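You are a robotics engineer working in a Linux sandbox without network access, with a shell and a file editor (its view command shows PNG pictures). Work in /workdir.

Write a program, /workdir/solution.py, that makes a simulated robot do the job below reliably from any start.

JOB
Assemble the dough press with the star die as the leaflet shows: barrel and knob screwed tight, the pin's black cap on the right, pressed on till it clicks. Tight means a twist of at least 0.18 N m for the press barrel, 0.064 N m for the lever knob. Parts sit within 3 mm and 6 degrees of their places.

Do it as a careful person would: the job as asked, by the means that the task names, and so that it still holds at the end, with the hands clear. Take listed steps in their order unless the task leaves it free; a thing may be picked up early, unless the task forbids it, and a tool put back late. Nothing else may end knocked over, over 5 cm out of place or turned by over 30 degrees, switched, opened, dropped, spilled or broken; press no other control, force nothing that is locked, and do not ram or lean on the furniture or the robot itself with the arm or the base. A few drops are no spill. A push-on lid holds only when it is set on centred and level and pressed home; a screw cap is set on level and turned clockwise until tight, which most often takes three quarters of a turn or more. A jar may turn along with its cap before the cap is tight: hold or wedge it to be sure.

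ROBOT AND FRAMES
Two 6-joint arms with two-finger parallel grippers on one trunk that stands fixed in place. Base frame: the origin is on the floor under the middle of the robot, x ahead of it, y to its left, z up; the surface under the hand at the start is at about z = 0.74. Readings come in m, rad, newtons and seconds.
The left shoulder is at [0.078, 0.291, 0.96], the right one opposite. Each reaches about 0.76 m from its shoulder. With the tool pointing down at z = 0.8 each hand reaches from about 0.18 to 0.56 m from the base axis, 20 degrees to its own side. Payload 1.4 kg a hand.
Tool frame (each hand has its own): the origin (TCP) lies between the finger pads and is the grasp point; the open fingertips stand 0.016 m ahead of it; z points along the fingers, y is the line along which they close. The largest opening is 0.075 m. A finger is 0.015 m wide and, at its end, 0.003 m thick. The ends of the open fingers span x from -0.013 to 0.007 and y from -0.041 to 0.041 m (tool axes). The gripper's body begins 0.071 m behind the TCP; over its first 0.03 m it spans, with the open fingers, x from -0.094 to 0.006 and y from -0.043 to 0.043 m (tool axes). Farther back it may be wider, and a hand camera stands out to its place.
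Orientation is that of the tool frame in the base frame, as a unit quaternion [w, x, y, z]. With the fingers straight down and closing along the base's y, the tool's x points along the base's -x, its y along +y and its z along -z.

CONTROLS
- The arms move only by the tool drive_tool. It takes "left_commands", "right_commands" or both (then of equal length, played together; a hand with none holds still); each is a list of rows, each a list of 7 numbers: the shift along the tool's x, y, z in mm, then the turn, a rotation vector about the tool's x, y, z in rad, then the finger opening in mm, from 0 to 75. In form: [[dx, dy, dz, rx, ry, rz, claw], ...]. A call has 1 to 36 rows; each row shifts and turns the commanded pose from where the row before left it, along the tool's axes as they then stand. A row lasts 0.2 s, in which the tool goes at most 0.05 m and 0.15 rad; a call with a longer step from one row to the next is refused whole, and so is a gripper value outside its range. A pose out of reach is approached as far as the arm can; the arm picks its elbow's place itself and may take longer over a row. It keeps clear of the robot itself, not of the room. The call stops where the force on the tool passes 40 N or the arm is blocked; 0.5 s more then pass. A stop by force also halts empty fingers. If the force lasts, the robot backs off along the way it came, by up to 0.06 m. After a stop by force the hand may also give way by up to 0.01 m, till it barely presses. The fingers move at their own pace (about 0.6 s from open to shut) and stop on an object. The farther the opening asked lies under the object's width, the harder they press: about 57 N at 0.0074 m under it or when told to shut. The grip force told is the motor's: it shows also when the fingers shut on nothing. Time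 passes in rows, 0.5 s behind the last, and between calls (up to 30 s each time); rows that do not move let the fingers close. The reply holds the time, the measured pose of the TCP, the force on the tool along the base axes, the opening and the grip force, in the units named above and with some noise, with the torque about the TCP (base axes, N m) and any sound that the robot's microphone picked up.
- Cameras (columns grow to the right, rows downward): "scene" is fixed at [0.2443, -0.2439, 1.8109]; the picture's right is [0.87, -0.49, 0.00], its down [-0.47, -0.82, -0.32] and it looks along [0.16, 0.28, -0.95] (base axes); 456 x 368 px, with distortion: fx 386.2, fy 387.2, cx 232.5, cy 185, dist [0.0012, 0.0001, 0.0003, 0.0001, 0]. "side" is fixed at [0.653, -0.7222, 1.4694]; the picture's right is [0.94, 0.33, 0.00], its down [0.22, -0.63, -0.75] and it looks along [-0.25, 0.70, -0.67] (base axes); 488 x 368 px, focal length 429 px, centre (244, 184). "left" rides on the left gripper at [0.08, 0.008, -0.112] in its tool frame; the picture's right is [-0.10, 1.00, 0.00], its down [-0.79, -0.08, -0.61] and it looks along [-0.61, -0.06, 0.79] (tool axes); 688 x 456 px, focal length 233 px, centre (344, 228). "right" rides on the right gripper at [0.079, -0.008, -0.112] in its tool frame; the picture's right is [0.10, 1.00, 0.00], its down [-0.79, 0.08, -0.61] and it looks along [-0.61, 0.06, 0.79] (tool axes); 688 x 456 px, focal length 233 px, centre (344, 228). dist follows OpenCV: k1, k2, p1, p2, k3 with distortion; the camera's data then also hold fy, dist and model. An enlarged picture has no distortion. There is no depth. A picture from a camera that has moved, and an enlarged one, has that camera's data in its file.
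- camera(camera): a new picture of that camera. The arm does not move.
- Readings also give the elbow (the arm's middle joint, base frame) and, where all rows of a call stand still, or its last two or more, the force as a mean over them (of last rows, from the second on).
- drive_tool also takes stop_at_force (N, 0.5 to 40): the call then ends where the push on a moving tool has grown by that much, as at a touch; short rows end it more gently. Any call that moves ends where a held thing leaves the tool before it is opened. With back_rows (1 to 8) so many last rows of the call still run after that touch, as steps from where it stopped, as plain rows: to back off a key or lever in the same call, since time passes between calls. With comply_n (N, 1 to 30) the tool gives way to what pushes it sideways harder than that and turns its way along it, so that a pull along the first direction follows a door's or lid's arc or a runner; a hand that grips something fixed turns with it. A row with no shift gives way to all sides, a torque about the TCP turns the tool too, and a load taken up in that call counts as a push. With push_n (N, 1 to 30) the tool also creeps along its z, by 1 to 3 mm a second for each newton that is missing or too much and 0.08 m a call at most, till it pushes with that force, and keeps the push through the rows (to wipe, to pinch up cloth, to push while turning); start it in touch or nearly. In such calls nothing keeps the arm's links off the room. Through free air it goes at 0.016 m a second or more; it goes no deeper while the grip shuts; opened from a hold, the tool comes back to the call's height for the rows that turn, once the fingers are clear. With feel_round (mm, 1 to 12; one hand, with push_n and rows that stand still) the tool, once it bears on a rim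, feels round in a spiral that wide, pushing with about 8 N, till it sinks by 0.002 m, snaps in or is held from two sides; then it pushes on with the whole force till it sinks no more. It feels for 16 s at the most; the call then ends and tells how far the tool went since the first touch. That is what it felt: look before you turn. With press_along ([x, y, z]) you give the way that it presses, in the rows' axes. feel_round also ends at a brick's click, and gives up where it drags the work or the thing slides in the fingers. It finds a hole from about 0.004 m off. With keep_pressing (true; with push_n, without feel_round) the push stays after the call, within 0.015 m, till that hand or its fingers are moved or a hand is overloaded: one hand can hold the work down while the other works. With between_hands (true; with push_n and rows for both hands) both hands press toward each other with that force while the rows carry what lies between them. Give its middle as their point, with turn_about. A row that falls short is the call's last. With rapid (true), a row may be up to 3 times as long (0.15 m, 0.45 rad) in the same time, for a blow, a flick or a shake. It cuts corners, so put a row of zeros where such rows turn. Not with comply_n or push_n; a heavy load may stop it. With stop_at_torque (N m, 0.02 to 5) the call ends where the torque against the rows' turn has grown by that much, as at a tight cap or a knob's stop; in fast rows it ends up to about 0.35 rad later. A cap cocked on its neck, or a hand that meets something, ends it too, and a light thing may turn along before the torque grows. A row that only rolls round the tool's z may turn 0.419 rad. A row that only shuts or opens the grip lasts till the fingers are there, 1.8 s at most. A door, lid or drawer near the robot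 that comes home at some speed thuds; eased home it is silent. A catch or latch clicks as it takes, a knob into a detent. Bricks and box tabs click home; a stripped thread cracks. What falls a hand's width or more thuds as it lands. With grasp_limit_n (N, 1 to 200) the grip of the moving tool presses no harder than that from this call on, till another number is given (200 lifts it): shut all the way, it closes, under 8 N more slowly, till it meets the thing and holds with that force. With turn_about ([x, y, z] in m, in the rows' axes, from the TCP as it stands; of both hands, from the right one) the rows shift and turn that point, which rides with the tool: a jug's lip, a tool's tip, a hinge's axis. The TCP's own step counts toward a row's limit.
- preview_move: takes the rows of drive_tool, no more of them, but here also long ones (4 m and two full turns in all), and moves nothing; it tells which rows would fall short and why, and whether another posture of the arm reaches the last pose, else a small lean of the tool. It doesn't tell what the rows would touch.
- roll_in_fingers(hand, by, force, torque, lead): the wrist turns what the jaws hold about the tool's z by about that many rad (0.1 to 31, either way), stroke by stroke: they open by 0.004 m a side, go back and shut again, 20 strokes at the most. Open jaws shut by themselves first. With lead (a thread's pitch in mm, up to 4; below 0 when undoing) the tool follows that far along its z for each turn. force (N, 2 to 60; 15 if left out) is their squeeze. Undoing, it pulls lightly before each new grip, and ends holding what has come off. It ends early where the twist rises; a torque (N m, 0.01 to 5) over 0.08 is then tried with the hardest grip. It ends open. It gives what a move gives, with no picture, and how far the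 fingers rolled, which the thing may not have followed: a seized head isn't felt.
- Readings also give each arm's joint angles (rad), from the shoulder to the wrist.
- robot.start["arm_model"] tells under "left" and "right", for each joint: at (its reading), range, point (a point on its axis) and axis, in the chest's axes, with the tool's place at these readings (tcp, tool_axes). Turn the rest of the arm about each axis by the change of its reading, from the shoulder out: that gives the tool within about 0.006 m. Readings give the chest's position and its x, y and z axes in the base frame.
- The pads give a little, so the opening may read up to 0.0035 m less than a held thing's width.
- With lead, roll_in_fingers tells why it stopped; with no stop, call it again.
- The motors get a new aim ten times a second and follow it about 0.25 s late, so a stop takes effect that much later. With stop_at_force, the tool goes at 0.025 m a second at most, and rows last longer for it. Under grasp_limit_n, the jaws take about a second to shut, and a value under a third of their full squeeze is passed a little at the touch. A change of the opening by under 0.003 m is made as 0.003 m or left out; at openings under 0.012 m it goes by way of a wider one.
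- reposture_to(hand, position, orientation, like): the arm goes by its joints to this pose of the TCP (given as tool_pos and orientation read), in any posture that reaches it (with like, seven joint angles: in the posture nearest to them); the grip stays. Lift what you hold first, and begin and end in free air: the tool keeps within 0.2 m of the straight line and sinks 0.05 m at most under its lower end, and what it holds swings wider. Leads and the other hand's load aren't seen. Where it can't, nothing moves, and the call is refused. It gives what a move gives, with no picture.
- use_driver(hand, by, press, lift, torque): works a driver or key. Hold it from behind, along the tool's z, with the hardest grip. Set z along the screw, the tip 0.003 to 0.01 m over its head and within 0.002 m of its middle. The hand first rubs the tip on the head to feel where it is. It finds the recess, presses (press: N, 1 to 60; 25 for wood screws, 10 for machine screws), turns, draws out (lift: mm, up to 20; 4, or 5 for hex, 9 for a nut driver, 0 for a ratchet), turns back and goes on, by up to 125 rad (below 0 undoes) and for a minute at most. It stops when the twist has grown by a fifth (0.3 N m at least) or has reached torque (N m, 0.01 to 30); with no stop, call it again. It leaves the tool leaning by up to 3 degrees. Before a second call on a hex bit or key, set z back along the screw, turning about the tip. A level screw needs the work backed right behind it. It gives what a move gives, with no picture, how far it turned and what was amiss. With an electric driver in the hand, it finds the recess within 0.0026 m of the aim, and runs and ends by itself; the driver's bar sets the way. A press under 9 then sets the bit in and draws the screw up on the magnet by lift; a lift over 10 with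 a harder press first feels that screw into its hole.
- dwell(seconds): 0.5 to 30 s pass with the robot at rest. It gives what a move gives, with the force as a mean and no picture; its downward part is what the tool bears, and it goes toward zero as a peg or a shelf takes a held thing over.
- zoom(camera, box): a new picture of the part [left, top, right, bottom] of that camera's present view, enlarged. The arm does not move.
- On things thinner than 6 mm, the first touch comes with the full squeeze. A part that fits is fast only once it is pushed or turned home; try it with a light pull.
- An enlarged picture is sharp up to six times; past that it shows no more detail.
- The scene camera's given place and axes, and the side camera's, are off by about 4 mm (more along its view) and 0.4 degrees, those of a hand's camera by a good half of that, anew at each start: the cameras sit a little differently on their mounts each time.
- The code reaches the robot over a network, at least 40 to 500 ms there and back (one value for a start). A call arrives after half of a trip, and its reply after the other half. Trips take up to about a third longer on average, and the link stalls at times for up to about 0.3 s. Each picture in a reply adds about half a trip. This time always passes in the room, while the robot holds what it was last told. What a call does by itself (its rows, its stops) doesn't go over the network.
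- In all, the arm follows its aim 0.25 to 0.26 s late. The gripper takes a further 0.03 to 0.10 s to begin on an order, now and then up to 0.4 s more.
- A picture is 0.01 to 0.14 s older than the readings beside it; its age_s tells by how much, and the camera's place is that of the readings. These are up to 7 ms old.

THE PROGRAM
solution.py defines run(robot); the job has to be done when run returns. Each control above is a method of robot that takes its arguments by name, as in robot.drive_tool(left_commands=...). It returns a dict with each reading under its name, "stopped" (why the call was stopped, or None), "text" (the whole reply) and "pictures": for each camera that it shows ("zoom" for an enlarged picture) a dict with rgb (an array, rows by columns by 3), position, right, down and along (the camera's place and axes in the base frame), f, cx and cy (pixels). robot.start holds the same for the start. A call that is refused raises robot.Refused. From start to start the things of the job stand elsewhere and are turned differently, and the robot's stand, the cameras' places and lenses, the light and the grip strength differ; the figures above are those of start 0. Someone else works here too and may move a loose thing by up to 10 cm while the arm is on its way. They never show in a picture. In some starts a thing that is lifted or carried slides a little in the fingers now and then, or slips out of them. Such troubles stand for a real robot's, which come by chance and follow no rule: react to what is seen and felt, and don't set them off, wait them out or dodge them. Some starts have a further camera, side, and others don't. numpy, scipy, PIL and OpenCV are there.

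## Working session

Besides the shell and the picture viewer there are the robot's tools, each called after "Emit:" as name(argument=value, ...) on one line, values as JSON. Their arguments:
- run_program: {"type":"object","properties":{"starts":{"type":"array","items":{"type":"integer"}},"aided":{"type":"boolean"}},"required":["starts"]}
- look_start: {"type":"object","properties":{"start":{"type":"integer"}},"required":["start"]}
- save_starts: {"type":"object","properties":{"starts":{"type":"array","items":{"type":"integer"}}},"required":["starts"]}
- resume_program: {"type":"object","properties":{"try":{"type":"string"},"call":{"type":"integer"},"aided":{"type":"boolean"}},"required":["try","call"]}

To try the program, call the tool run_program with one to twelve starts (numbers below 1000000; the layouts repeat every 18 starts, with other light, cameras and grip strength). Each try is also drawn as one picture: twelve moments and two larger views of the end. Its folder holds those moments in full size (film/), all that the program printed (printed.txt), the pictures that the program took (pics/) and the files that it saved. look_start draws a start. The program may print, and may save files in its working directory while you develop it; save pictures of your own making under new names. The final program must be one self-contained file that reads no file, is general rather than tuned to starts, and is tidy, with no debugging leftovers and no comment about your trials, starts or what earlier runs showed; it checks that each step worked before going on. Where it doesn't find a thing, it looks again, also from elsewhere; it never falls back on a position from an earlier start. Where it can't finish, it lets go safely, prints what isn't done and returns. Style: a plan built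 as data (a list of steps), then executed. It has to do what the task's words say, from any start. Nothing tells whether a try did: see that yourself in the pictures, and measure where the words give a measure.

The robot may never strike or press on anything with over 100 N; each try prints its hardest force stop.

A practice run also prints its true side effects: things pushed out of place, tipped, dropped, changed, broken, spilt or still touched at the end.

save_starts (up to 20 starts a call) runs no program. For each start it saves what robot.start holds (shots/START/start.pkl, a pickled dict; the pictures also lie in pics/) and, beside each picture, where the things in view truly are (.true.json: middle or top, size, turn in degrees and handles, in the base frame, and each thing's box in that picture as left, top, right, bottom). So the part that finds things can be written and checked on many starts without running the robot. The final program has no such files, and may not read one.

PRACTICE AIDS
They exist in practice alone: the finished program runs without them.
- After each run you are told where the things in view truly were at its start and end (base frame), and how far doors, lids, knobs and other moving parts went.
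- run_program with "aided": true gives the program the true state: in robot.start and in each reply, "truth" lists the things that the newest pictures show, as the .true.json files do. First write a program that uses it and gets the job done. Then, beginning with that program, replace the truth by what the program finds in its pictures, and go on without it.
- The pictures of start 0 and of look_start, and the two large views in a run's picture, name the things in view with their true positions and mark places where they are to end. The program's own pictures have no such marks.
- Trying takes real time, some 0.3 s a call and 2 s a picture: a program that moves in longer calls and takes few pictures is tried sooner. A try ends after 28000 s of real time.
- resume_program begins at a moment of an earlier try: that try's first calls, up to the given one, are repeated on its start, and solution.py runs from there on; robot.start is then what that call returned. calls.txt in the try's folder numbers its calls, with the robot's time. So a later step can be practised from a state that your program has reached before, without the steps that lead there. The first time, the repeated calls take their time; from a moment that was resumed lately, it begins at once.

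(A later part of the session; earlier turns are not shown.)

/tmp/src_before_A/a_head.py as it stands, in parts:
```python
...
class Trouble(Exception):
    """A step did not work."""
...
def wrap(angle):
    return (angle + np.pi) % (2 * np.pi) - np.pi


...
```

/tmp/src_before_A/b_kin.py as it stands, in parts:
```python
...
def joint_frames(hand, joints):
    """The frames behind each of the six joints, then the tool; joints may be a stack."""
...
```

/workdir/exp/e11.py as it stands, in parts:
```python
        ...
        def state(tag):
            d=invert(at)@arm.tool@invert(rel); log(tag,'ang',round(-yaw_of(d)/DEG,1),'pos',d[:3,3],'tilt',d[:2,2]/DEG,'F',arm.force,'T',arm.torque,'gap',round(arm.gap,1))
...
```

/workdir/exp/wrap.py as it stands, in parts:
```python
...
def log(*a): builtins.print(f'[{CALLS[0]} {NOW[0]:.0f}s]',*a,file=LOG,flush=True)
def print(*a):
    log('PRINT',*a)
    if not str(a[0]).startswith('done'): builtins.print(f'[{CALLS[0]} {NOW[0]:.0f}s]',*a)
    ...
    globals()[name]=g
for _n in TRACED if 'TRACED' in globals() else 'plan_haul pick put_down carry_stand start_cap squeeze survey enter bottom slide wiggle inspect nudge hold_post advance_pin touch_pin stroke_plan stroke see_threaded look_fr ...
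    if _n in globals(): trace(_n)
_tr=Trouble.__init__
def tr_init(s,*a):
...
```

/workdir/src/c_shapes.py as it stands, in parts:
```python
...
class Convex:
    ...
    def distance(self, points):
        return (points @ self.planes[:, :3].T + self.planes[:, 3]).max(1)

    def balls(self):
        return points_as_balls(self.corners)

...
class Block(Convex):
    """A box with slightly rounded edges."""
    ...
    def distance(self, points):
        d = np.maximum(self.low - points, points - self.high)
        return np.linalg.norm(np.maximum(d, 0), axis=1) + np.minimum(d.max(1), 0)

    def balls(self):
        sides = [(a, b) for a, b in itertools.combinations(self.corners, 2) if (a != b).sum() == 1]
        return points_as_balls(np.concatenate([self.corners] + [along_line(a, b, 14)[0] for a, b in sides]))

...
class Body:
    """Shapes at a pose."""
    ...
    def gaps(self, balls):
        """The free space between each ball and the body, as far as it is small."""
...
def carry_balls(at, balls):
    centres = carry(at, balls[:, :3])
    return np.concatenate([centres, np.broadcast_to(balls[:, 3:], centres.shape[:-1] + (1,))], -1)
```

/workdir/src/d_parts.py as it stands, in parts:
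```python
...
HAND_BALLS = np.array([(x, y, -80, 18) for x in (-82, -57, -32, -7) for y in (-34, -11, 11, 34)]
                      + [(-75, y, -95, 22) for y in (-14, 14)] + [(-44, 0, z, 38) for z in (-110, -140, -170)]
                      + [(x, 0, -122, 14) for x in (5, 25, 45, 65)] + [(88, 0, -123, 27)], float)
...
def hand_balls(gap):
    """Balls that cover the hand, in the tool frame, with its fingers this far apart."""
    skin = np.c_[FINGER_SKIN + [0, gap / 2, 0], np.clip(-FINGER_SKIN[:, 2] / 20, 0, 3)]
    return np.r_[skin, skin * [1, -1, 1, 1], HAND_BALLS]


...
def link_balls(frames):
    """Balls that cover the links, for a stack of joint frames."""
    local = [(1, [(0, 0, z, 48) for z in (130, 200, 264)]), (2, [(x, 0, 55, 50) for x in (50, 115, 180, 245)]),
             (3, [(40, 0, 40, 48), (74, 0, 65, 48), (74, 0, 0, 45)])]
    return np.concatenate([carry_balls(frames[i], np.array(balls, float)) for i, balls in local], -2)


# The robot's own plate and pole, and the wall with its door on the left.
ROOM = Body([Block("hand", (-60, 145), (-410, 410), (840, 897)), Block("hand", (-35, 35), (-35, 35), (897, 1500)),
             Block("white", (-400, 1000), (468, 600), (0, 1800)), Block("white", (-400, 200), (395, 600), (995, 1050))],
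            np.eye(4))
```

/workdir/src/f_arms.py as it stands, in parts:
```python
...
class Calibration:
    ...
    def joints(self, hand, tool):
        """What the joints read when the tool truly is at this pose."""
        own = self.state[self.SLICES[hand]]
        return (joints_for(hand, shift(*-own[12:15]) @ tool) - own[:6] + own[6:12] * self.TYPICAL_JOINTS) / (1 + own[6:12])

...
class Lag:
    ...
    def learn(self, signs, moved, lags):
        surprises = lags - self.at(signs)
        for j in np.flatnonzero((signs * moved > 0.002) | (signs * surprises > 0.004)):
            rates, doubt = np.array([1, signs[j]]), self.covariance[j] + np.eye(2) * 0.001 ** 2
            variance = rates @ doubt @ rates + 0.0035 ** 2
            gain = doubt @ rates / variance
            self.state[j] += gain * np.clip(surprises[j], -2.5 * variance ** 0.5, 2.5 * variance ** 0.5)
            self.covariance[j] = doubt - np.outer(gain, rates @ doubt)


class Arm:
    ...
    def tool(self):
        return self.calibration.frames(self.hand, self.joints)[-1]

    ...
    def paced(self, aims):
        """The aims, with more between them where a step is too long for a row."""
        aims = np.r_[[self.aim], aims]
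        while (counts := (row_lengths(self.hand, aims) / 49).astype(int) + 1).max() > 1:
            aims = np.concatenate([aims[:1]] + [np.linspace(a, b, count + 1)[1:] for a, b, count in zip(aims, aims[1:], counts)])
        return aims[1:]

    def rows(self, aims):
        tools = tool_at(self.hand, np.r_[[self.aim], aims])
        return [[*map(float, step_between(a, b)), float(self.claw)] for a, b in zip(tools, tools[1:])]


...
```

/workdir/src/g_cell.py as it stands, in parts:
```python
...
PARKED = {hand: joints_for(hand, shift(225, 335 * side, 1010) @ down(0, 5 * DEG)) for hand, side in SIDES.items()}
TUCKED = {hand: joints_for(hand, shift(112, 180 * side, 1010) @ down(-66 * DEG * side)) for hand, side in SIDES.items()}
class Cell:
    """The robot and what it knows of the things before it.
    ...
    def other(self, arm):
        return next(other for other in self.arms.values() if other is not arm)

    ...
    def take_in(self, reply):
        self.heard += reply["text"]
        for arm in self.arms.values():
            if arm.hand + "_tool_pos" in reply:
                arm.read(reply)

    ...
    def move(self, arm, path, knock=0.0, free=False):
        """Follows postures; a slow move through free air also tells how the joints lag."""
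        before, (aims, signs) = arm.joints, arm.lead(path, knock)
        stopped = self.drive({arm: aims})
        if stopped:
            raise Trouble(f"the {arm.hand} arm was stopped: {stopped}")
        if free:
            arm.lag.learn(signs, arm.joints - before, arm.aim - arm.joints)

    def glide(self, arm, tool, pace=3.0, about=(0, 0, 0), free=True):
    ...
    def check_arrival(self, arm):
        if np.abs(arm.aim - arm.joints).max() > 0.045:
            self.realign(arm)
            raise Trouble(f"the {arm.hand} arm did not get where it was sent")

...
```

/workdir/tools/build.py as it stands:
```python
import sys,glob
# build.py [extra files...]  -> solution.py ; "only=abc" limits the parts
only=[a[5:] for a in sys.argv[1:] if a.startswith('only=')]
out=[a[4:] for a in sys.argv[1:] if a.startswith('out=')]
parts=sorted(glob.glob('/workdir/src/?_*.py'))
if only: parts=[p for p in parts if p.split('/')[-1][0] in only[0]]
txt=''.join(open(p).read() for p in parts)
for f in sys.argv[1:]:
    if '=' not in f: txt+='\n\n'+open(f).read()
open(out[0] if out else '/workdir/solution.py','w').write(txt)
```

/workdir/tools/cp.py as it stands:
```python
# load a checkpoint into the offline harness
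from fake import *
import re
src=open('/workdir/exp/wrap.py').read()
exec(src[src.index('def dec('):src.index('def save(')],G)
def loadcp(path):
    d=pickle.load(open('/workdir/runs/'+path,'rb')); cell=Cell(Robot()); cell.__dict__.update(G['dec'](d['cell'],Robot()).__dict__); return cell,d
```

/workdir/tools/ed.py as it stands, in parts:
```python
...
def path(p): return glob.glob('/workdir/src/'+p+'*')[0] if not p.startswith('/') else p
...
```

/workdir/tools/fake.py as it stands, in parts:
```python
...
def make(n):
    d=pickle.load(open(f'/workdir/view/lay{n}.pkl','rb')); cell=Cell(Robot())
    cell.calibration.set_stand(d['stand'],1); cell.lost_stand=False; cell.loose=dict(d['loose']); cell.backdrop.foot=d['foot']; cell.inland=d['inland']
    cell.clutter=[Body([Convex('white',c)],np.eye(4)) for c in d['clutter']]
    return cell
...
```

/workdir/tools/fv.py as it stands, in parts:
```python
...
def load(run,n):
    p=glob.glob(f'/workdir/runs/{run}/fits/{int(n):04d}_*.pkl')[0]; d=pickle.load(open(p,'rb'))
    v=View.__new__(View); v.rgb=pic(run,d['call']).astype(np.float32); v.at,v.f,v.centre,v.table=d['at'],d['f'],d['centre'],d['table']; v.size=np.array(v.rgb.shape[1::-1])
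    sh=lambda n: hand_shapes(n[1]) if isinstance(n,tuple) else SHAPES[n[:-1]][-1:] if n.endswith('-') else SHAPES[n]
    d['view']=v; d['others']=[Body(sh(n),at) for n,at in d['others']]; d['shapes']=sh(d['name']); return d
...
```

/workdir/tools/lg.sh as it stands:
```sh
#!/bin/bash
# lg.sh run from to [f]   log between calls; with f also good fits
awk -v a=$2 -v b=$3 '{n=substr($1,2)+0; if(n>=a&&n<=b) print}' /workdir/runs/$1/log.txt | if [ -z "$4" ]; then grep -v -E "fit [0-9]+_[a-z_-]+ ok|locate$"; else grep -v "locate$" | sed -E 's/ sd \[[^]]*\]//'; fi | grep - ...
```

View /workdir/runs/035_start8/film.png

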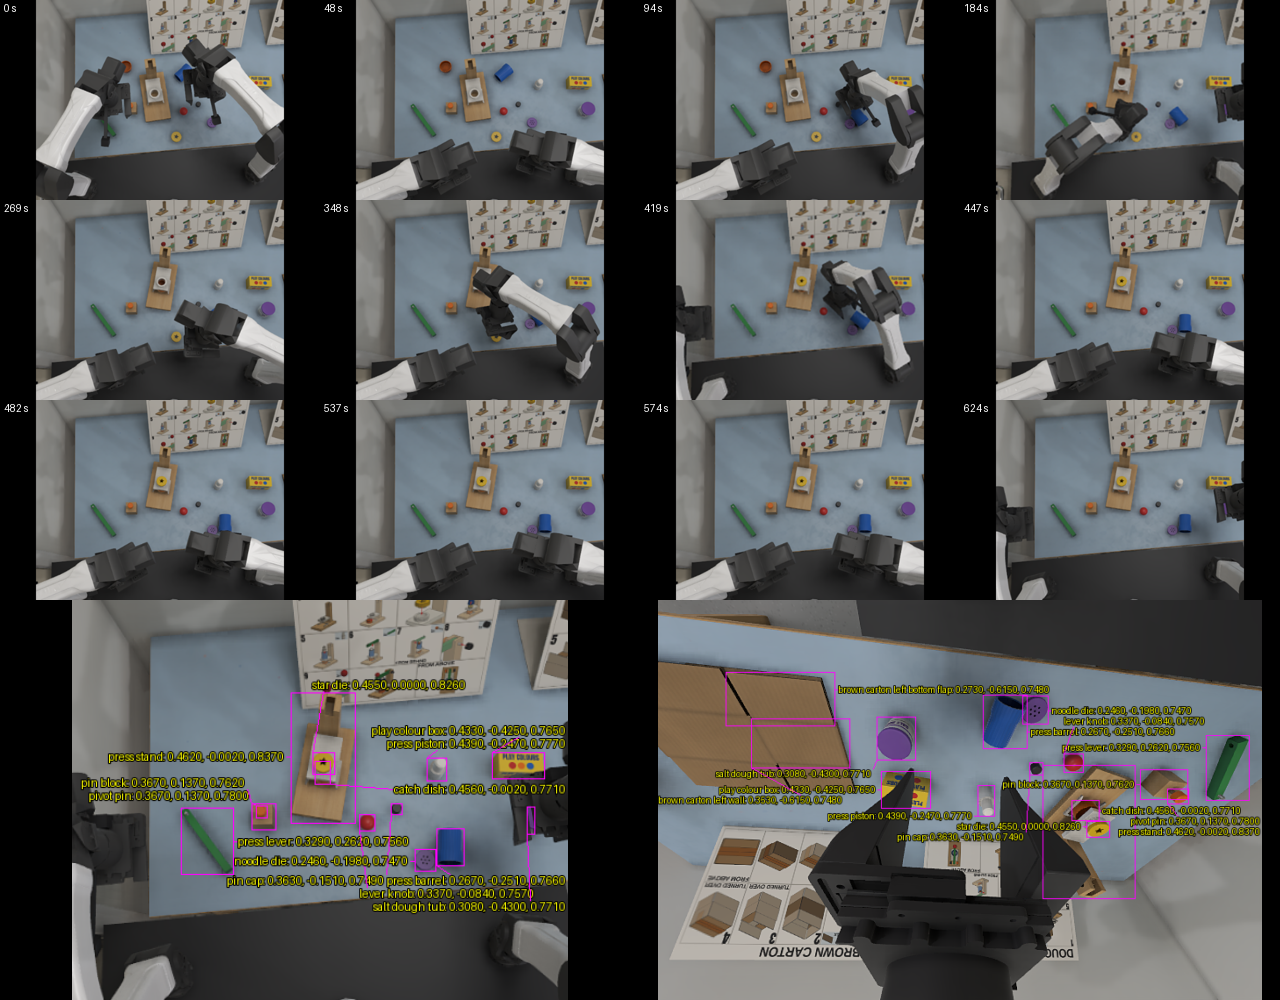

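```bash
cd /workdir; cat > tools/t24.py <<'E'
from cp import *
for p in sorted(glob.glob('/workdir/runs/035_start8/tp_*.pkl'),key=lambda s:int(s.split('_')[-1][:-4])):
    cell,d=loadcp(p[len('/workdir/runs/'):])
    arm=cell.arms['right']
    fr=joint_frames('right',arm.joints[None]); b=np.concatenate([carry_balls(fr[-1],hand_balls(arm.gap)),link_balls(fr)],1)[0]
    out=[]
    for sh in ROOM.shapes[:2]:
        g=sh.distance(b[:,:3])-b[:,3]; i=g.argmin(); out.append(f'{g.min():.0f} ball {i-len(b)} {b[i].round()}')
    o=cell.other(arm); 
    print(p.split('/')[-1],arm.joints.round(2),arm.tool[:3,3].round(),out,'other',o.gaps(b).min().round(),(arm.aim-arm.joints).round(2))
print(len(HAND_BALLS))
E
tools/py t24.py; tools/lg.sh 035_start8 217 233 f | cut -c1-200; awk '$1>=146 && $1<=152 || $1>=176 && $1<=186 || $1>=218 && $1<=232|| $1>=254 && $1<=260' runs/035_start8/moves.txt | cut -c1-200
```

```text
tp_145.pkl [ 0.92  0.21  0.68  0.53  0.29 -0.88] [213. -72. 819.] ['14 ball -160 [162. -26. 899.   3.]', '123 ball -144 [161. -12. 914.   3.]'] other 25.0 [ 0.07  0.26  0.13 -0.39 -0.07  0.08]
tp_151.pkl [ 1.   -0.14  0.09  1.53  0.12 -0.48] [ 168. -131. 1049.] ['139 ball -248 [ 138. -124. 1036.    0.]', '97 ball -146 [ 128.  -71. 1127.    3.]'] other 25.0 [ 0. -0. -0.  0.  0. -0.]
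tp_175.pkl [ 0.88  0.23  0.68  0.59  0.32 -0.91] [212. -86. 816.] ['18 ball -160 [165. -39. 897.   3.]', '127 ball -144 [165. -23. 912.   3.]'] other 25.0 [ 0.15  0.28  0.17 -0.48 -0.14  0.15]
tp_180.pkl [ 0.78  0.4  -0.07  1.53  0.52 -1.08] [224. -69. 957.] ['78 ball -247 [190. -75. 961.   0.]', '156 ball -245 [189. -64. 964.   0.]'] other 25.0 [-0. -0. -0.  0. -0.  0.]
tp_185.pkl [ 0.98  0.2   0.72  0.4   0.23 -0.82] [218. -52. 818.] ['11 ball -146 [159. -27. 898.   3.]', '119 ball -144 [157.   5. 909.   3.]'] other 25.0 [ 0. -0. -0.  0. -0. -0.]
tp_233.pkl [ 0.52  0.76  0.26  0.92 -0.09 -0.27] [ 291. -201.  767.] ['101 ball -11 [ 272. -223.  915.   27.]', '194 ball -10 [ 155. -246. 1055.   48.]'] other 25.0 [-0.02 -0.01  0.04 -0.02 -0.01  0.  ]
tp_259.pkl [ 0.49 -0.43  1.08  0.66 -0.25  0.8 ] [ 214. -234.  857.] ['18 ball -11 [ 101. -186.  942.   27.]', '138 ball -11 [ 101. -186.  942.   27.]'] other 25.0 [ 0. -0.  0. -0. -0. -0.]
tp_272.pkl [ 0.15 -0.44  0.82  0.95 -0.11  0.19] [ 227. -291.  921.] ['86 ball -119 [ 226. -324.  926.    0.]', '216 ball -6 [  93. -295. 1208.   50.]'] other 25.0 [ 0.  0. -0. -0. -0. -0.]
tp_288.pkl [ 0.34 -0.36  1.02  0.72 -0.15  0.49] [ 211. -255.  859.] ['34 ball -11 [ 105. -226.  958.   27.]', '176 ball -11 [ 105. -226.  958.   27.]'] other 25.0 [-0. -0.  0.  0.  0. -0.]
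tp_305.pkl [-0.23 -0.26  0.95  0.74  0.38 -0.33] [ 230. -298.  867.] ['35 ball -11 [ 127. -340.  959.   27.]', '206 ball -8 [  14. -289. 1215.   48.]'] other 25.0 [-0.  0.  0. -0.  0. -0.]
tp_319.pkl [ 0.14 -0.45  0.81  0.96 -0.08  0.17] [ 225. -289.  923.] ['84 ball -127 [ 226. -321.  920.    0.]', '217 ball -6 [  92. -296. 1209.   50.]'] other 25.0 [-0.  0. -0. -0.  0.  0.]
tp_334.pkl [ 0.34 -0.32  1.    0.71 -0.11  0.45] [ 215. -251.  859.] ['37 ball -11 [ 110. -228.  961.   27.]', '180 ball -11 [ 110. -228.  961.   27.]'] other 25.0 [-0. -0.  0.  0.  0.  0.]
26
[217 397s] plan_haul barrel .. -> <barrel right hold 34 mark 0.59 rest None> 
[220 404s] fit 0123_barrel ok sup 0.95 cov 0.95 n 227 f 534 moved [-1.4 -1.4 -2. -0.4 0.2 -0.] sight
[221 407s] TRUE-MOVE press barrel 14 mm to [286. -231. 766.] tilt 93
[221 407s] TRUE-MOVE noodle die 18 mm to [256. -194. 753.] tilt 28
[222 409s] TRUE-MOVE noodle die 12 mm to [246. -198. 747.] tilt 0
[223 413s] TRUE-MOVE press barrel 8 mm to [282. -225. 766.] tilt 93
[224 417s] TRUE-MOVE press barrel 9 mm to [285. -233. 766.] tilt 93
[226 419s] fit 0124_barrel ok sup 0.93 cov 0.94 n 197 f 415 moved [0. -4.7 -12.8 -16.3 0.1 -0.8] sight
[227 422s] TRUE-MOVE press barrel 8 mm to [279. -238. 766.] tilt 93
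[228 424s] TRUE-MOVE press barrel 12 mm to [271. -247. 766.] tilt 93
[230 430s] TRUE-MOVE press barrel 6 mm to [267. -251. 766.] tilt 91
[232 432s] fit 0125_barrel BAD sup 0.11 cov 0.76 n 215 f 415 moved [0.3 -0.7 -3.2 -6.5 0. -0.3] sight
[233 432s] fit 0126_barrel BAD sup 0.11 cov 0.77 n 194 f 373 moved [0.3 -3.2 -3.1 -10.7 0. -0.6] sight
[233 432s] TROUBLE the barrel is not where it was see_loose<close_on<pick<fetch<drop_in
[233 432s] PRINT trouble with 'set the barrel on the neck': the barrel is not where it was
146 {} left n3 claw 0 pos [ 223.2  335.9 1013.3] F [ 0.2  0.  -0.1] T [ 0.02 -0.01  0.  ] gap 0.0 grip 28.5
147 {} right n3 claw 69 pos [224.1 -72.4 884.9] F [-0.2 -0.4 -0.6] T [ 0.02 -0.02  0.01] gap 68.9 grip 0.2
148 {} right n8 claw 69 pos [224.8 -64.  862.9] F [ 0.8 -0.1  1.5] T [0.01 0.02 0.01] gap 68.9 grip 0.0
149 {} left n13 claw 0 pos [ 111.3  181.7 1014. ] F [ 1.2 -0.5  0.8] T [-0.02  0.   -0.02] gap 0.0 grip 28.7
150 {} right n13 claw 69 pos [ 173.8 -124.4 1050.6] F [0.7 1.2 0.8] T [0.06 0.   0.  ] gap 68.9 grip 0.1
176 {} left n3 claw 0 pos [ 109.9  182.9 1012.6] F [ 0.7  0.4 -0.9] T [-0.01  0.01 -0.02] gap 0.0 grip 29.1
177 {} right n3 claw 69 pos [232.8 -94.6 884.8] F [-0.6 -0.1 -1.4] T [ 0.   -0.04 -0.03] gap 68.9 grip 0.0
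178 {} right n11 claw 69 pos [234.8 -27.5 875.5] F [-0.6 -0.9  1.1] T [-0.03 -0.02  0.03] gap 68.9 grip 0.1
179 {} right n12 claw 69 pos [229.6 -63.2 958.3] F [ 0.1  0.7 -1. ] T [0.02 0.   0.01] gap 68.9 grip 0.1
184 {} right n7 claw 69 pos [222.9 -45.3 818.3] F [ 0.9  0.9 -0.7] T [-0.01  0.02  0.07] gap 68.9 grip 0.1
186 {} left n3 claw 0 pos [ 110.   182.7 1012.9] F [-0.2 -0.5 -0.3] T [-0.02  0.01 -0.01] gap 0.0 grip 28.9
218 {} left n14 claw 55 pos [ 224.9  335.6 1015.3] F [1.2 0.3 0.9] T [0.   0.01 0.02] gap 55.0 grip 0.1
219 {} right n9 claw 64 pos [ 329.4 -191.8  802.7] F [ 0.2 -0.4  0.9] T [0.   0.07 0.02] gap 64.8 grip 0.0
221 {} right n5 claw 64 pos [ 301.3 -210.3  760.4] F [4.1 4.2 7. ] T [-0.18 -0.22  0.17] gap 64.6 grip 0.1
222 {} right n10 claw 64 pos [ 295.7 -235.   797.3] F [1.4 1.3 0. ] T [ 0.04  0.04 -0.01] gap 64.8 grip 0.0
223 {} right n12 claw 64 pos [ 322.6 -180.3  762.9] F [0.6 0.4 0.4] T [-0.07  0.08  0.02] gap 64.8 grip 0.1
224 {} right n18 claw 64 pos [ 295.5 -230.9  792.3] F [0.3 0.4 0.2] T [-0.01 -0.02  0.03] gap 64.8 grip 0.2
225 {} right n9 claw 64 pos [ 318.7 -187.7  764.9] F [ 0.2 -0.1  0.5] T [-0.02  0.02 -0.02] gap 64.8 grip 0.2
227 {} right n5 claw 64 pos [ 295.4 -202.8  779. ] F [ 1.6  0.  -0.3] T [0.02 0.   0.02] gap 64.8 grip 0.1
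228 {} right n9 claw 64 pos [ 287.5 -229.3  784.9] F [ 0.6  0.8 -1.5] T [ 0.03 -0.01  0.  ] gap 64.8 grip 0.0
229 {} right n6 claw 64 pos [ 296.1 -191.8  766.5] F [-0.8 -0.1 -0.1] T [-0.03  0.01 -0.03] gap 64.8 grip 0.0
230 {} right n14 claw 64 pos [ 281.8 -229.9  787.8] F [-0.3  0.3 -0.8] T [ 0.01 -0.04 -0.04] gap 64.8 grip 0.0
231 {} right n7 claw 64 pos [ 296.2 -194.6  768.1] F [ 0.1 -0.3  0.8] T [-0.02  0.06  0.04] gap 64.8 grip 0.1
254 {} right n13 claw 64 pos [ 236.2 -338.1 1005. ] F [-0.7  0.8 -0.9] T [-0.02 -0.01 -0.04] gap 64.8 grip 0.0
255 {} left n14 claw 55 pos [ 266.  -145.1  812.3] F [ 0.2 -0.4  0.9] T [ 0.    0.02 -0.02] gap 55.0 grip 0.1
257 {} left n19 claw 55 pos [ 223.8  334.3 1010.7] F [-0.9 -1.2 -1.2] T [0.02 0.   0.  ] gap 55.0 grip 0.0
258 {} right n7 claw 64 pos [ 220.2 -226.5  857.9] F [0.  0.4 0.3] T [-0.03  0.05  0.04] gap 64.8 grip 0.1
260 {} left n3 claw 55 pos [ 222.8  334.3 1011.2] F [-0.1  0.2 -0.4] T [-0.01  0.    0.03] gap 55.0 grip 0.1
```

```bash
cd /workdir; cat > /tmp/e1.py <<'E'
import sys; sys.path.insert(0,'/workdir/tools'); from ed import *
sub('d_parts','''# The robot's own plate and pole, and the wall with its door on the left.
ROOM = Body([Block("hand", (-60, 145), (-410, 410), (840, 897)), Block("hand", (-35, 35), (-35, 35), (897, 1500)),''','''# The robot's own plate and pole with the margin that it keeps from them, and the wall with its door on the left.
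ROOM = Body([Block("hand", (-60, 167), (-410, 410), (820, 917)), Block("hand", (-55, 55), (-55, 55), (897, 1500)),''')
sub('f_arms','''            self.covariance[j] = doubt - np.outer(gain, rates @ doubt)
''','''            self.covariance[j] = doubt - np.outer(gain, rates @ doubt)
        self.state = np.clip(self.state, [-0.03, 0.002], [0.03, 0.022])
''')
sub('g_cell','''        if free:
            arm.lag.learn''','''        if free:
            self.check_arrival(arm)
            arm.lag.learn''')
sub('g_cell','''.max() > 0.045:''','''.max() > 0.06:''')
sub('/workdir/exp/wrap.py','''_tr=Trouble.__init__''','''_ca=Cell.check_arrival
def ca(s,arm):
    d=arm.aim-arm.joints
    if np.abs(d).max()>0.03: log('  LAG',arm.hand,(1000*d).round(),(1000*arm.lag.state.T).round().tolist(),sys._getframe(2).f_code.co_name)
    return _ca(s,arm)
Cell.check_arrival=ca
_tr=Trouble.__init__''')
E
python3 /tmp/e1.py; cat > tools/t25.py <<'E'
from cp import *
for r in sorted(glob.glob('/workdir/runs/035_*'))+sorted(glob.glob('/workdir/runs/031_*')):
    ps=sorted(glob.glob(r+'/cp_*.pkl'),key=lambda s:int(s.split('_')[-1][:-4]))
    S=[]
    for p in ps:
        cell,d=loadcp(p[len('/workdir/runs/'):]); S+= [a.lag.state for a in cell.arms.values()]
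    S=1000*np.array(S); print(r[-12:],'bias',np.abs(S[:,:,0]).max(0).round(),'trail',S[:,:,1].min(0).round(),S[:,:,1].max(0).round())
cell=make(0)
for h,a in cell.arms.items():
    for P in (PARKED,TUCKED): print(h,ROOM.gaps(a.balls(P[h],75)[0]).min())
    print(ROOM.gaps(a.balls(a.joints,75)[0]).min())
E
tools/py t25.py
```

```text
/035_start10 bias [ 3. 11. 16. 11.  5. 10.] trail [2. 9. 5. 2. 3. 3.] [ 5. 17. 13.  9.  7.  9.]
/035_start12 bias [ 3. 11. 17. 16.  4.  6.] trail [ 0. 11.  2. -0.  2.  1.] [ 5. 13.  9.  8.  8.  6.]
/035_start16 bias [ 3.  7. 16. 14.  6.  8.] trail [ 1. 12.  5.  2.  3.  2.] [ 5. 18. 15.  9.  8.  8.]
s/035_start8 bias [4. 5. 8. 7. 4. 5.] trail [ 1. 12.  4.  3.  6.  3.] [57. 75. 64. 58. 64. 54.]
s/031_start1 bias [ 3.  8. 11. 14.  8. 13.] trail [ 2. 10.  3.  1.  4.  2.] [ 5. 17.  9. 10.  9.  7.]
s/031_start3 bias [ 4. 16.  7. 13. 11. 10.] trail [ 3. 10.  5.  3.  1.  3.] [ 5. 20. 22. 14. 11.  8.]
s/031_start6 bias [ 2. 15. 15. 22.  6. 10.] trail [ 2. 11.  4.  3.  3.  2.] [ 5. 24. 19. 13.  7.  6.]
s/031_start8 bias [ 4.  6.  7. 16.  3.  2.] trail [3. 9. 5. 3. 5. 2.] [ 5. 13. 10. 10.  8.  6.]
left 13.45270717993668
left 25.0
25.0
right 25.0
right 25.0
25.0
```

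```bash
cd /workdir; sed -i 's/\[0.03, 0.022\]/[0.03, 0.026]/' src/f_arms.py; cat > exp/drop2.py <<'E'
# dev only: the fingers lose some parts once in mid travel; the normal plan has to recover
_n=int(os.getcwd().split('start')[-1]) if 'start' in os.getcwd() else 0
RNG=np.random.default_rng(_n); TODROP=set(DROPS[_n%len(DROPS)].split()); ARMED=[None]
_go=Cell.go
def go(s,arm,goal):
    ARMED[0]=arm if arm.part in TODROP else None
    try: return _go(s,arm,goal)
    finally: ARMED[0]=None
Cell.go=go
_drive=Cell.drive
def drive(s,aims,**o):
    arm=ARMED[0]
    if arm is None or arm not in aims: return _drive(s,aims,**o)
    ARMED[0]=None; TODROP.discard(arm.part)
    path=arm.paced(aims[arm]); k=min(int(RNG.integers(4,14)),len(path)-2); path=path[:k+2]; rows=arm.rows(path)
    for r in rows[k:]: r[6]=min(arm.gap+12,75.0)
    rows+= [[0,0,0,0,0,0,rows[-1][6]]]*2+[[0,0,0,0,0,0,0.0]]*5
    s.take_in(s.robot.drive_tool(**{arm.hand+'_commands':rows})); arm.aim=path[-1]
    print('INJECTED DROP',arm.part,'at',arm.tool[:3,3].round())
    return 'the held thing has left the tool'
Cell.drive=drive
E
cat > tools/drop.sh <<'E'
#!/bin/bash
cd /workdir; echo "LAST=99; RESUME=None; DROPS=$1" > /tmp/opts.py
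python3 tools/build.py /tmp/opts.py exp/wrap.py exp/drop2.py && cd /tmp && python3 -c "import sys; sys.path.insert(0,'/workdir'); sys.dont_write_bytecode=True; import solution"
E
chmod +x tools/drop.sh; sed -i 's/look_from make_room/look_from make_room examine/' exp/wrap.py; tools/drop.sh "['piston pin cap knob','barrel lever cap knob']"; grep -h STOP runs/030_start5/log.txt runs/032_start10/log.txt | head; for r in 10 12 16; do grep -E "TRUE-MOVE|TROUBLE|STOP" runs/035_start$r/log.txt | grep -v torque | cut -c1-150 | head -30; grep "true stand" runs/035_start$r/log.txt | sed -n '5p;10p;11p;12p;15p;16p' | cut -c1-200; done
```

```text
[119 185s] STOP drive_tool stopped in row 5 (right hand): the held thing left the tool; the commanded pose is now the measured one
[210 358s] STOP drive_tool stopped in row 6 (left hand): the torque grew by the amount asked; the commanded pose is now the measured one
[222 376s] STOP drive_tool stopped in row 3 (left hand): the torque grew by the amount asked; the commanded pose is now the measured one
[415 652s] STOP drive_tool stopped in row 3 (left hand): the arm was blocked (hand on something outside); the commanded pose is now the measured one
[416 655s] STOP drive_tool stopped in row 6 (left hand): the force on the tool passed its limit at 40 N (the readings are from after the stop); the commanded pose is n
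[223 380s] STOP drive_tool stopped in row 4 (left hand): the torque grew by the amount asked; the commanded pose is now the measured one
[266 449s] STOP drive_tool stopped in row 8 (left hand): the held thing left the tool; the commanded pose is now the measured one
[406 667s] STOP drive_tool stopped in row 9 (right hand): the held thing left the tool; the commanded pose is now the measured one
[83 124s]   TRUE-MOVE catch dish 54 mm to [481.  22. 771.] tilt 0
[84 127s]   TRUE-MOVE catch dish 9 mm to [490.  19. 771.] tilt 1
[468 803s]   TRUE-MOVE lever knob 4 mm to [434.  37. 952.] tilt 1
[611 1096s]   TRUE-MOVE lever knob 4 mm to [432.  34. 947.] tilt 0
[88 130s]   true stand [ 495.   18. -109.] believed [ 507.79   12.27 -108.64] dish [ 0.7 -5.1 31. ]
[315 542s]   true stand [ 495.   15. -107.] believed [ 508.73   10.63 -107.07] piston [ -0.8  -7.6 130. ] lever [ -0.8   6.  184. ]
[365 618s]   true stand [ 495.   15. -107.] believed [ 507.51   10.44 -107.04] lever [ -0.8   6.  184. ] pin [ -5.   77.9 179. ]
[400 677s]   true stand [ 495.   15. -107.] believed [ 508.1    10.43 -107.26] pin [ -2.8  77.6 179. ] cap [ 29.5  78.  179. ]
[622 1107s]   true stand [ 495.   15. -107.] believed [ 509.71   11.52 -107.05] cap [ 29.8  77.1 179. ] knob [ -1.  -65.1 207. ]
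[625 1112s]   true stand [ 495.   15. -107.] believed [ 509.55   11.3  -107.1 ] cap [ 29.8  77.1 179. ] knob [ -1.  -65.1 207. ]
[46 66s]   TRUE-MOVE press barrel 4 mm to [578.  20. 766.] tilt 93
[60 91s]   TRUE-MOVE press barrel 4 mm to [378. 331. 766.] tilt 93
[121 222s]   TRUE-MOVE catch dish 51 mm to [410.  32. 771.] tilt 0
[122 224s]   TRUE-MOVE catch dish 11 mm to [421.  29. 771.] tilt 1
[391 695s]   TRUE-MOVE pivot pin 4 mm to [499.   9. 919.] tilt 90
[617 1140s]   TRUE-MOVE lever knob 7 mm to [361.  44. 947.] tilt 0
[126 228s]   true stand [ 426.   27. -105.] believed [ 426.55   27.88 -105.35] dish [-0.6 -5.3 31. ]
[319 576s]   true stand [ 424.   28. -105.] believed [ 425.98   28.72 -105.73] piston [ -0.1  -7.3 130. ] lever [  0.4   6.3 184. ]
[376 665s]   true stand [ 424.   28. -105.] believed [ 423.81   27.72 -105.55] lever [  0.6   5.3 184. ] pin [ -5.2  77.3 179. ]
[418 734s]   true stand [ 424.   28. -105.] believed [ 426.16   26.95 -105.82] pin [ -1.1  77.4 179. ] cap [ 31.   77.7 179. ]
[628 1152s]   true stand [ 424.   28. -105.] believed [ 427.12   28.95 -105.53] cap [ 31.   77.7 179. ] knob [ -0.4 -64.3 207. ]
[631 1157s]   true stand [ 424.   28. -105.] believed [ 427.01   29.02 -105.64] cap [ 31.   77.7 179. ] knob [ -0.4 -64.3 207. ]
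[83 123s]   TRUE-MOVE press stand 4 mm to [491. -39. 837.] tilt 0
[114 170s]   TRUE-MOVE catch dish 51 mm to [476. -36. 771.] tilt 0
[115 172s]   TRUE-MOVE catch dish 9 mm to [485. -38. 771.] tilt 0
[645 987s]   TRUE-MOVE press lever 4 mm to [497. -43. 924.] tilt 0
[645 987s]   TRUE-MOVE lever knob 5 mm to [428. -31. 947.] tilt 0
[648 990s]   TRUE-MOVE lever knob 5 mm to [429. -26. 947.] tilt 1
[119 175s]   true stand [ 491.  -39. -101.] believed [ 496.82  -34.36 -100.56] dish [ 0.2 -6.1 31. ]
[344 507s]   true stand [ 491.  -39. -101.] believed [ 499.63  -34.24 -100.93] piston [ -0.6  -7.3 130. ] lever [  0.8   6.3 184. ]
[393 565s]   true stand [ 492.  -39. -101.] believed [ 499.27  -33.2  -100.73] lever [  1.    5.3 184. ] pin [ -1.7  77.1 179. ]
[432 619s]   true stand [ 492.  -39. -101.] believed [ 500.35  -31.21 -101.53] pin [ -1.7  77.1 179. ] cap [ 29.8  77.1 179. ]
[656 997s]   true stand [ 492.  -39. -101.] believed [ 500.86  -32.29 -101.09] cap [ 29.8  77.1 179. ] knob [ -0.7 -64.3 207. ]
[668 1014s]   true stand [ 492.  -39. -101.] believed [ 500.07  -31.39 -100.81] cap [ 30.8  77.3 179. ] knob [ -0.7 -64.3 207. ]
```

```bash
cd /workdir; ls start0/pics shots/0/pics; cat shots/0/pics/*scene.true.json | python3 -c "
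import json,sys
d=json.load(sys.stdin)
for t in (d if isinstance(d,list) else d.get('things',d)): 
    if t['name'] in('catch dish','press stand','lever knob'): print(t)"; grep -h "true stand" runs/03[0-2]_*/log.txt | grep -o "dish \[[^]]*\]" | uniq | head -30
```

```text
shots/0/pics:
000_left.json
000_left.png
000_left.true.json
000_right.json
000_right.png
000_right.true.json
000_scene.json
000_scene.png
000_scene.true.json
000_side.json
000_side.png
000_side.true.json

start0/pics:
000_left.json
000_left.png
000_right.json
000_right.png
000_scene.json
000_scene.png
000_side.json
000_side.png
{'name': 'press stand', 'centre': [0.488, 0.072, 0.837], 'size': [0.11, 0.215, 0.194], 'yaw': -90.0, 'tilt': 0, 'foot_top_z': [0.74, 0.934], 'box': [212, 122, 294, 205]}
{'name': 'catch dish', 'centre': [0.634, 0.193, 0.751], 'size': [0.054, 0.054, 0.022], 'yaw': 121.0, 'tilt': 0, 'foot_top_z': [0.74, 0.762], 'box': [264, 107, 283, 126]}
{'name': 'lever knob', 'centre': [0.456, -0.069, 0.757], 'size': [0.034, 0.034, 0.034], 'yaw': 126.0, 'tilt': 0, 'foot_top_z': [0.74, 0.774], 'box': [263, 210, 275, 223]}
dish [ 0. -9. 31.]
dish [-1.5 -7.9 31. ]
dish [ 0.1 -8.2 31. ]
dish [ 0.4 -7.1 31. ]
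dish [ 0.4 -9.2 31. ]
dish [ 0.6 -9.  31. ]
dish [ 0.3 -9.1 31. ]
dish [-0.6 -7.  31. ]
dish [ 0.3 -7.3 31. ]
dish [ 0.2 -9.2 31. ]
dish [ 0.7 -8.  31. ]
dish [ 0.8 -7.2 31. ]
dish [-0.2 -7.6 31. ]
```

View /workdir/start0/pics/000_side.png

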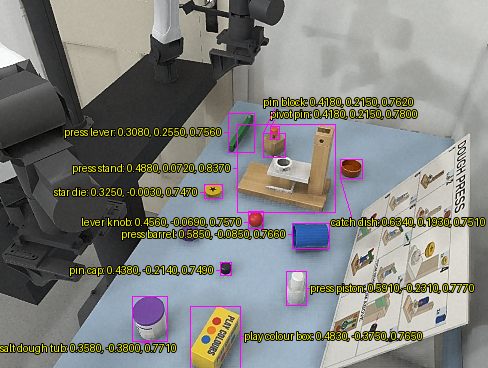

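Emit:
run_program(starts=[2,15], aided=true)

```text
start 2: the program ran to its end; ended at 658 s after 295 calls; force stops 0; side effects: none; picture: runs/036_start2/film.png
truly, at the start (base frame, m): press stand middle [0.55, -0.004, 0.837], turned -80.0 degrees; catch dish middle [0.351, 0.069, 0.751], turned 118.0 degrees; star die middle [0.347, -0.071, 0.747], turned -156.0 degrees; press piston middle [0.545, -0.242, 0.777], turned 45.0 degrees; press lever middle [0.465, 0.244, 0.756], turned 18.0 degrees; pivot pin middle [0.601, 0.148, 0.78], turned 118.0 degrees; press barrel middle [0.647, -0.137, 0.766], turned -109.0 degrees; pin cap middle [0.512, -0.161, 0.749], turned 43.0 degrees; lever knob middle [0.427, -0.135, 0.757], turned 18.0 degrees; noodle die middle [0.378, -0.2, 0.747], turned 90.0 degrees; salt dough tub middle [0.408, -0.43, 0.771], turned -78.0 degrees; door lever middle [0.138, 0.472, 1.021], turned to -0.0 degrees (shut 0.0, open 40.0); pin block middle [0.601, 0.148, 0.762], turned -62.0 degrees; play colour box middle [0.533, -0.425, 0.765], turned -97.0 degrees
truly, at the end (base frame, m): press stand middle [0.497, 0.02, 0.837], turned -109.0 degrees; catch dish middle [0.491, 0.023, 0.771], turned 122.0 degrees; star die middle [0.49, 0.022, 0.826], turned -132.0 degrees; press piston middle [0.637, -0.188, 0.757], turned 48.0 degrees; press lever middle [0.465, 0.244, 0.756], turned 18.0 degrees; pivot pin middle [0.601, 0.148, 0.78], turned 118.0 degrees; press barrel middle [0.49, 0.022, 0.85], turned 155.0 degrees; pin cap middle [0.512, -0.161, 0.749], turned 43.0 degrees; lever knob middle [0.427, -0.135, 0.757], turned 18.0 degrees; door lever middle [0.138, 0.472, 1.021], turned to -0.0 degrees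 (shut 0.0, open 40.0); salt dough tub middle [0.408, -0.43, 0.771], turned -78.0 degrees; noodle die middle [0.378, -0.2, 0.747], turned 90.0 degrees; play colour box middle [0.533, -0.425, 0.765], turned -97.0 degrees; door middle [-0.15, 0.472, 0.999], turned to 0.0 degrees (shut 0.0, open 100.0); brown carton left bottom flap middle [0.373, -0.615, 0.748], turned to 0.0 degrees (shut 90.0, open 0.0); brown carton front bottom flap middle [0.369, -0.645, 0.742], turned to 0.0 degrees (shut 90.0, open 0.0)
truly, parts that move: door lever turns from 0 (shut) to 40 (open) degrees: -0 at the start, -0 to -0 on the way, -0 at the end; door turns from 0 (shut) to 100 (open) degrees: 0 at the start, 0 to 0 on the way, 0 at the end; brown carton left bottom flap turns from 90 (shut) to 0 (open) degrees: 0 at the start, 0 to 0 on the way, 0 at the end; brown carton front bottom flap turns from 90 (shut) to 0 (open) degrees: 0 at the start, 0 to 0 on the way, 0 at the end; brown carton left wall turns from 90 (shut) to 0 (open) degrees: 2 at the start, 2 to 2 on the way, 2 at the end; brown carton left top flap turns from 90 (shut) to 0 (open) degrees: 0 at the start, 0 to 0 on the way, 0 at the end
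[256 529s] INJECTED DROP piston at [531. -87. 983.]
[256 529s] trouble with 'put the piston in the barrel': the right arm was stopped: the held thing has left the tool
[265 542s] trouble with 'put the piston in the barrel': no way to take the piston
[270 549s] trouble with 'put the piston in the barrel': no way to take the piston
[275 568s] trouble with 'put the piston in the barrel': no way to take the piston
[281 590s] trouble with 'put the piston in the barrel': no way to take the piston
[286 609s] trouble with 'put the piston in the barrel': no way to take the piston
[291 629s] trouble with 'put the piston in the barrel': no way to take the piston
[295 658s] not done: put the piston in the barrel; lay the lever in the slot; push the pin in from the left; press the cap on from the right till it clicks; set the knob on the stud; screw the knob tight; centre the lever; push the pin's head home; see that the dish is still at its stop; take the hands clear
end 295 658s cpu 93

start 15: the program ran to its end; ended at 1018 s after 574 calls; force stops 0; side effects: none; picture: runs/036_start15/film.png
truly, at the start (base frame, m): press stand middle [0.505, 0.033, 0.837], turned -96.0 degrees; catch dish middle [0.274, 0.172, 0.751], turned -170.0 degrees; star die middle [0.327, 0.019, 0.747], turned 74.0 degrees; press piston middle [0.362, -0.107, 0.777], turned 90.0 degrees; press lever middle [0.387, 0.285, 0.756], turned 81.0 degrees; pivot pin middle [0.576, 0.145, 0.78], turned 97.0 degrees; press barrel middle [0.545, -0.099, 0.766], turned 151.0 degrees; pin cap middle [0.456, -0.221, 0.749], turned 176.0 degrees; lever knob middle [0.421, -0.076, 0.757], turned -6.0 degrees; noodle die middle [0.328, -0.2, 0.747], turned 90.0 degrees; pin block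 middle [0.576, 0.145, 0.762], turned -83.0 degrees; salt dough tub middle [0.358, -0.43, 0.771], turned -78.0 degrees
truly, at the end (base frame, m): press stand middle [0.448, -0.027, 0.837], turned -108.0 degrees; catch dish middle [0.441, -0.026, 0.771], turned -108.0 degrees; star die middle [0.441, -0.025, 0.825], turned 115.0 degrees; press piston middle [0.441, -0.025, 0.87], turned 87.0 degrees; press lever middle [0.432, 0.256, 0.748], turned -43.0 degrees; pivot pin middle [0.576, 0.145, 0.78], turned 97.0 degrees; press barrel middle [0.44, -0.024, 0.849], turned 161.0 degrees; pin cap middle [0.456, -0.221, 0.749], turned 176.0 degrees; lever knob middle [0.375, 0.207, 0.757], turned -56.0 degrees; salt dough tub middle [0.358, -0.43, 0.771], turned -78.0 degrees; noodle die middle [0.328, -0.2, 0.747], turned 90.0 degrees; play colour box middle [0.483, -0.425, 0.765], turned -97.0 degrees; brown carton left bottom flap middle [0.323, -0.615, 0.748], turned to 0.0 degrees (shut 90.0, open 0.0); brown carton front bottom flap middle [0.319, -0.645, 0.742], turned to 0.0 degrees (shut 90.0, open 0.0); brown carton left wall middle [0.403, -0.615, 0.748], turned to 2.0 degrees (shut 90.0, open 0.0); door middle [-0.2, 0.472, 0.999], turned to 0.0 degrees (shut 0.0, open 100.0)
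truly, parts that move: door turns from 0 (shut) to 100 (open) degrees: 0 at the start, 0 to 0 on the way, 0 at the end; brown carton left bottom flap turns from 90 (shut) to 0 (open) degrees: 0 at the start, 0 to 0 on the way, 0 at the end; brown carton front bottom flap turns from 90 (shut) to 0 (open) degrees: 0 at the start, 0 to 0 on the way, 0 at the end; brown carton left wall turns from 90 (shut) to 0 (open) degrees: 2 at the start, 2 to 2 on the way, 2 at the end; door lever turns from 0 (shut) to 40 (open) degrees: -0 at the start, -0 to -0 on the way, -0 at the end
[42 54s] trouble with 'set the stand where both hands reach it': the die is not where it was
[143 213s] INJECTED DROP barrel at [482. -92. 860.]
[143 213s] trouble with 'set the barrel on the neck': the left arm was stopped: the held thing has left the tool
[163 247s] trouble with 'set the barrel on the neck': no way to take the barrel
[181 294s] INJECTED DROP knob at [419.   5. 902.]
[181 294s] trouble with 'set the barrel on the neck': the left arm was stopped: the held thing has left the tool
[200 321s] trouble with 'set the barrel on the neck': no way to take the barrel
[420 719s] INJECTED DROP lever at [443. 252. 823.]
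[420 719s] trouble with 'lay the lever in the slot': the left arm was stopped: the held thing has left the tool
[445 765s] trouble with 'lay the lever in the slot': the fingers missed the lever
[470 812s] trouble with 'lay the lever in the slot': the fingers missed the lever
[495 862s] trouble with 'lay the lever in the slot': the fingers missed the lever
[518 907s] trouble with 'lay the lever in the slot': the fingers missed the lever
[545 959s] trouble with 'lay the lever in the slot': the fingers missed the lever
[569 1009s] trouble with 'lay the lever in the slot': the fingers missed the lever
[574 1018s] not done: lay the lever in the slot; push the pin in from the left; press the cap on from the right till it clicks; set the knob on the stud; screw the knob tight; centre the lever; push the pin's head home; see that the dish is still at its stop; take the hands clear
end 574 1018s cpu 129
```

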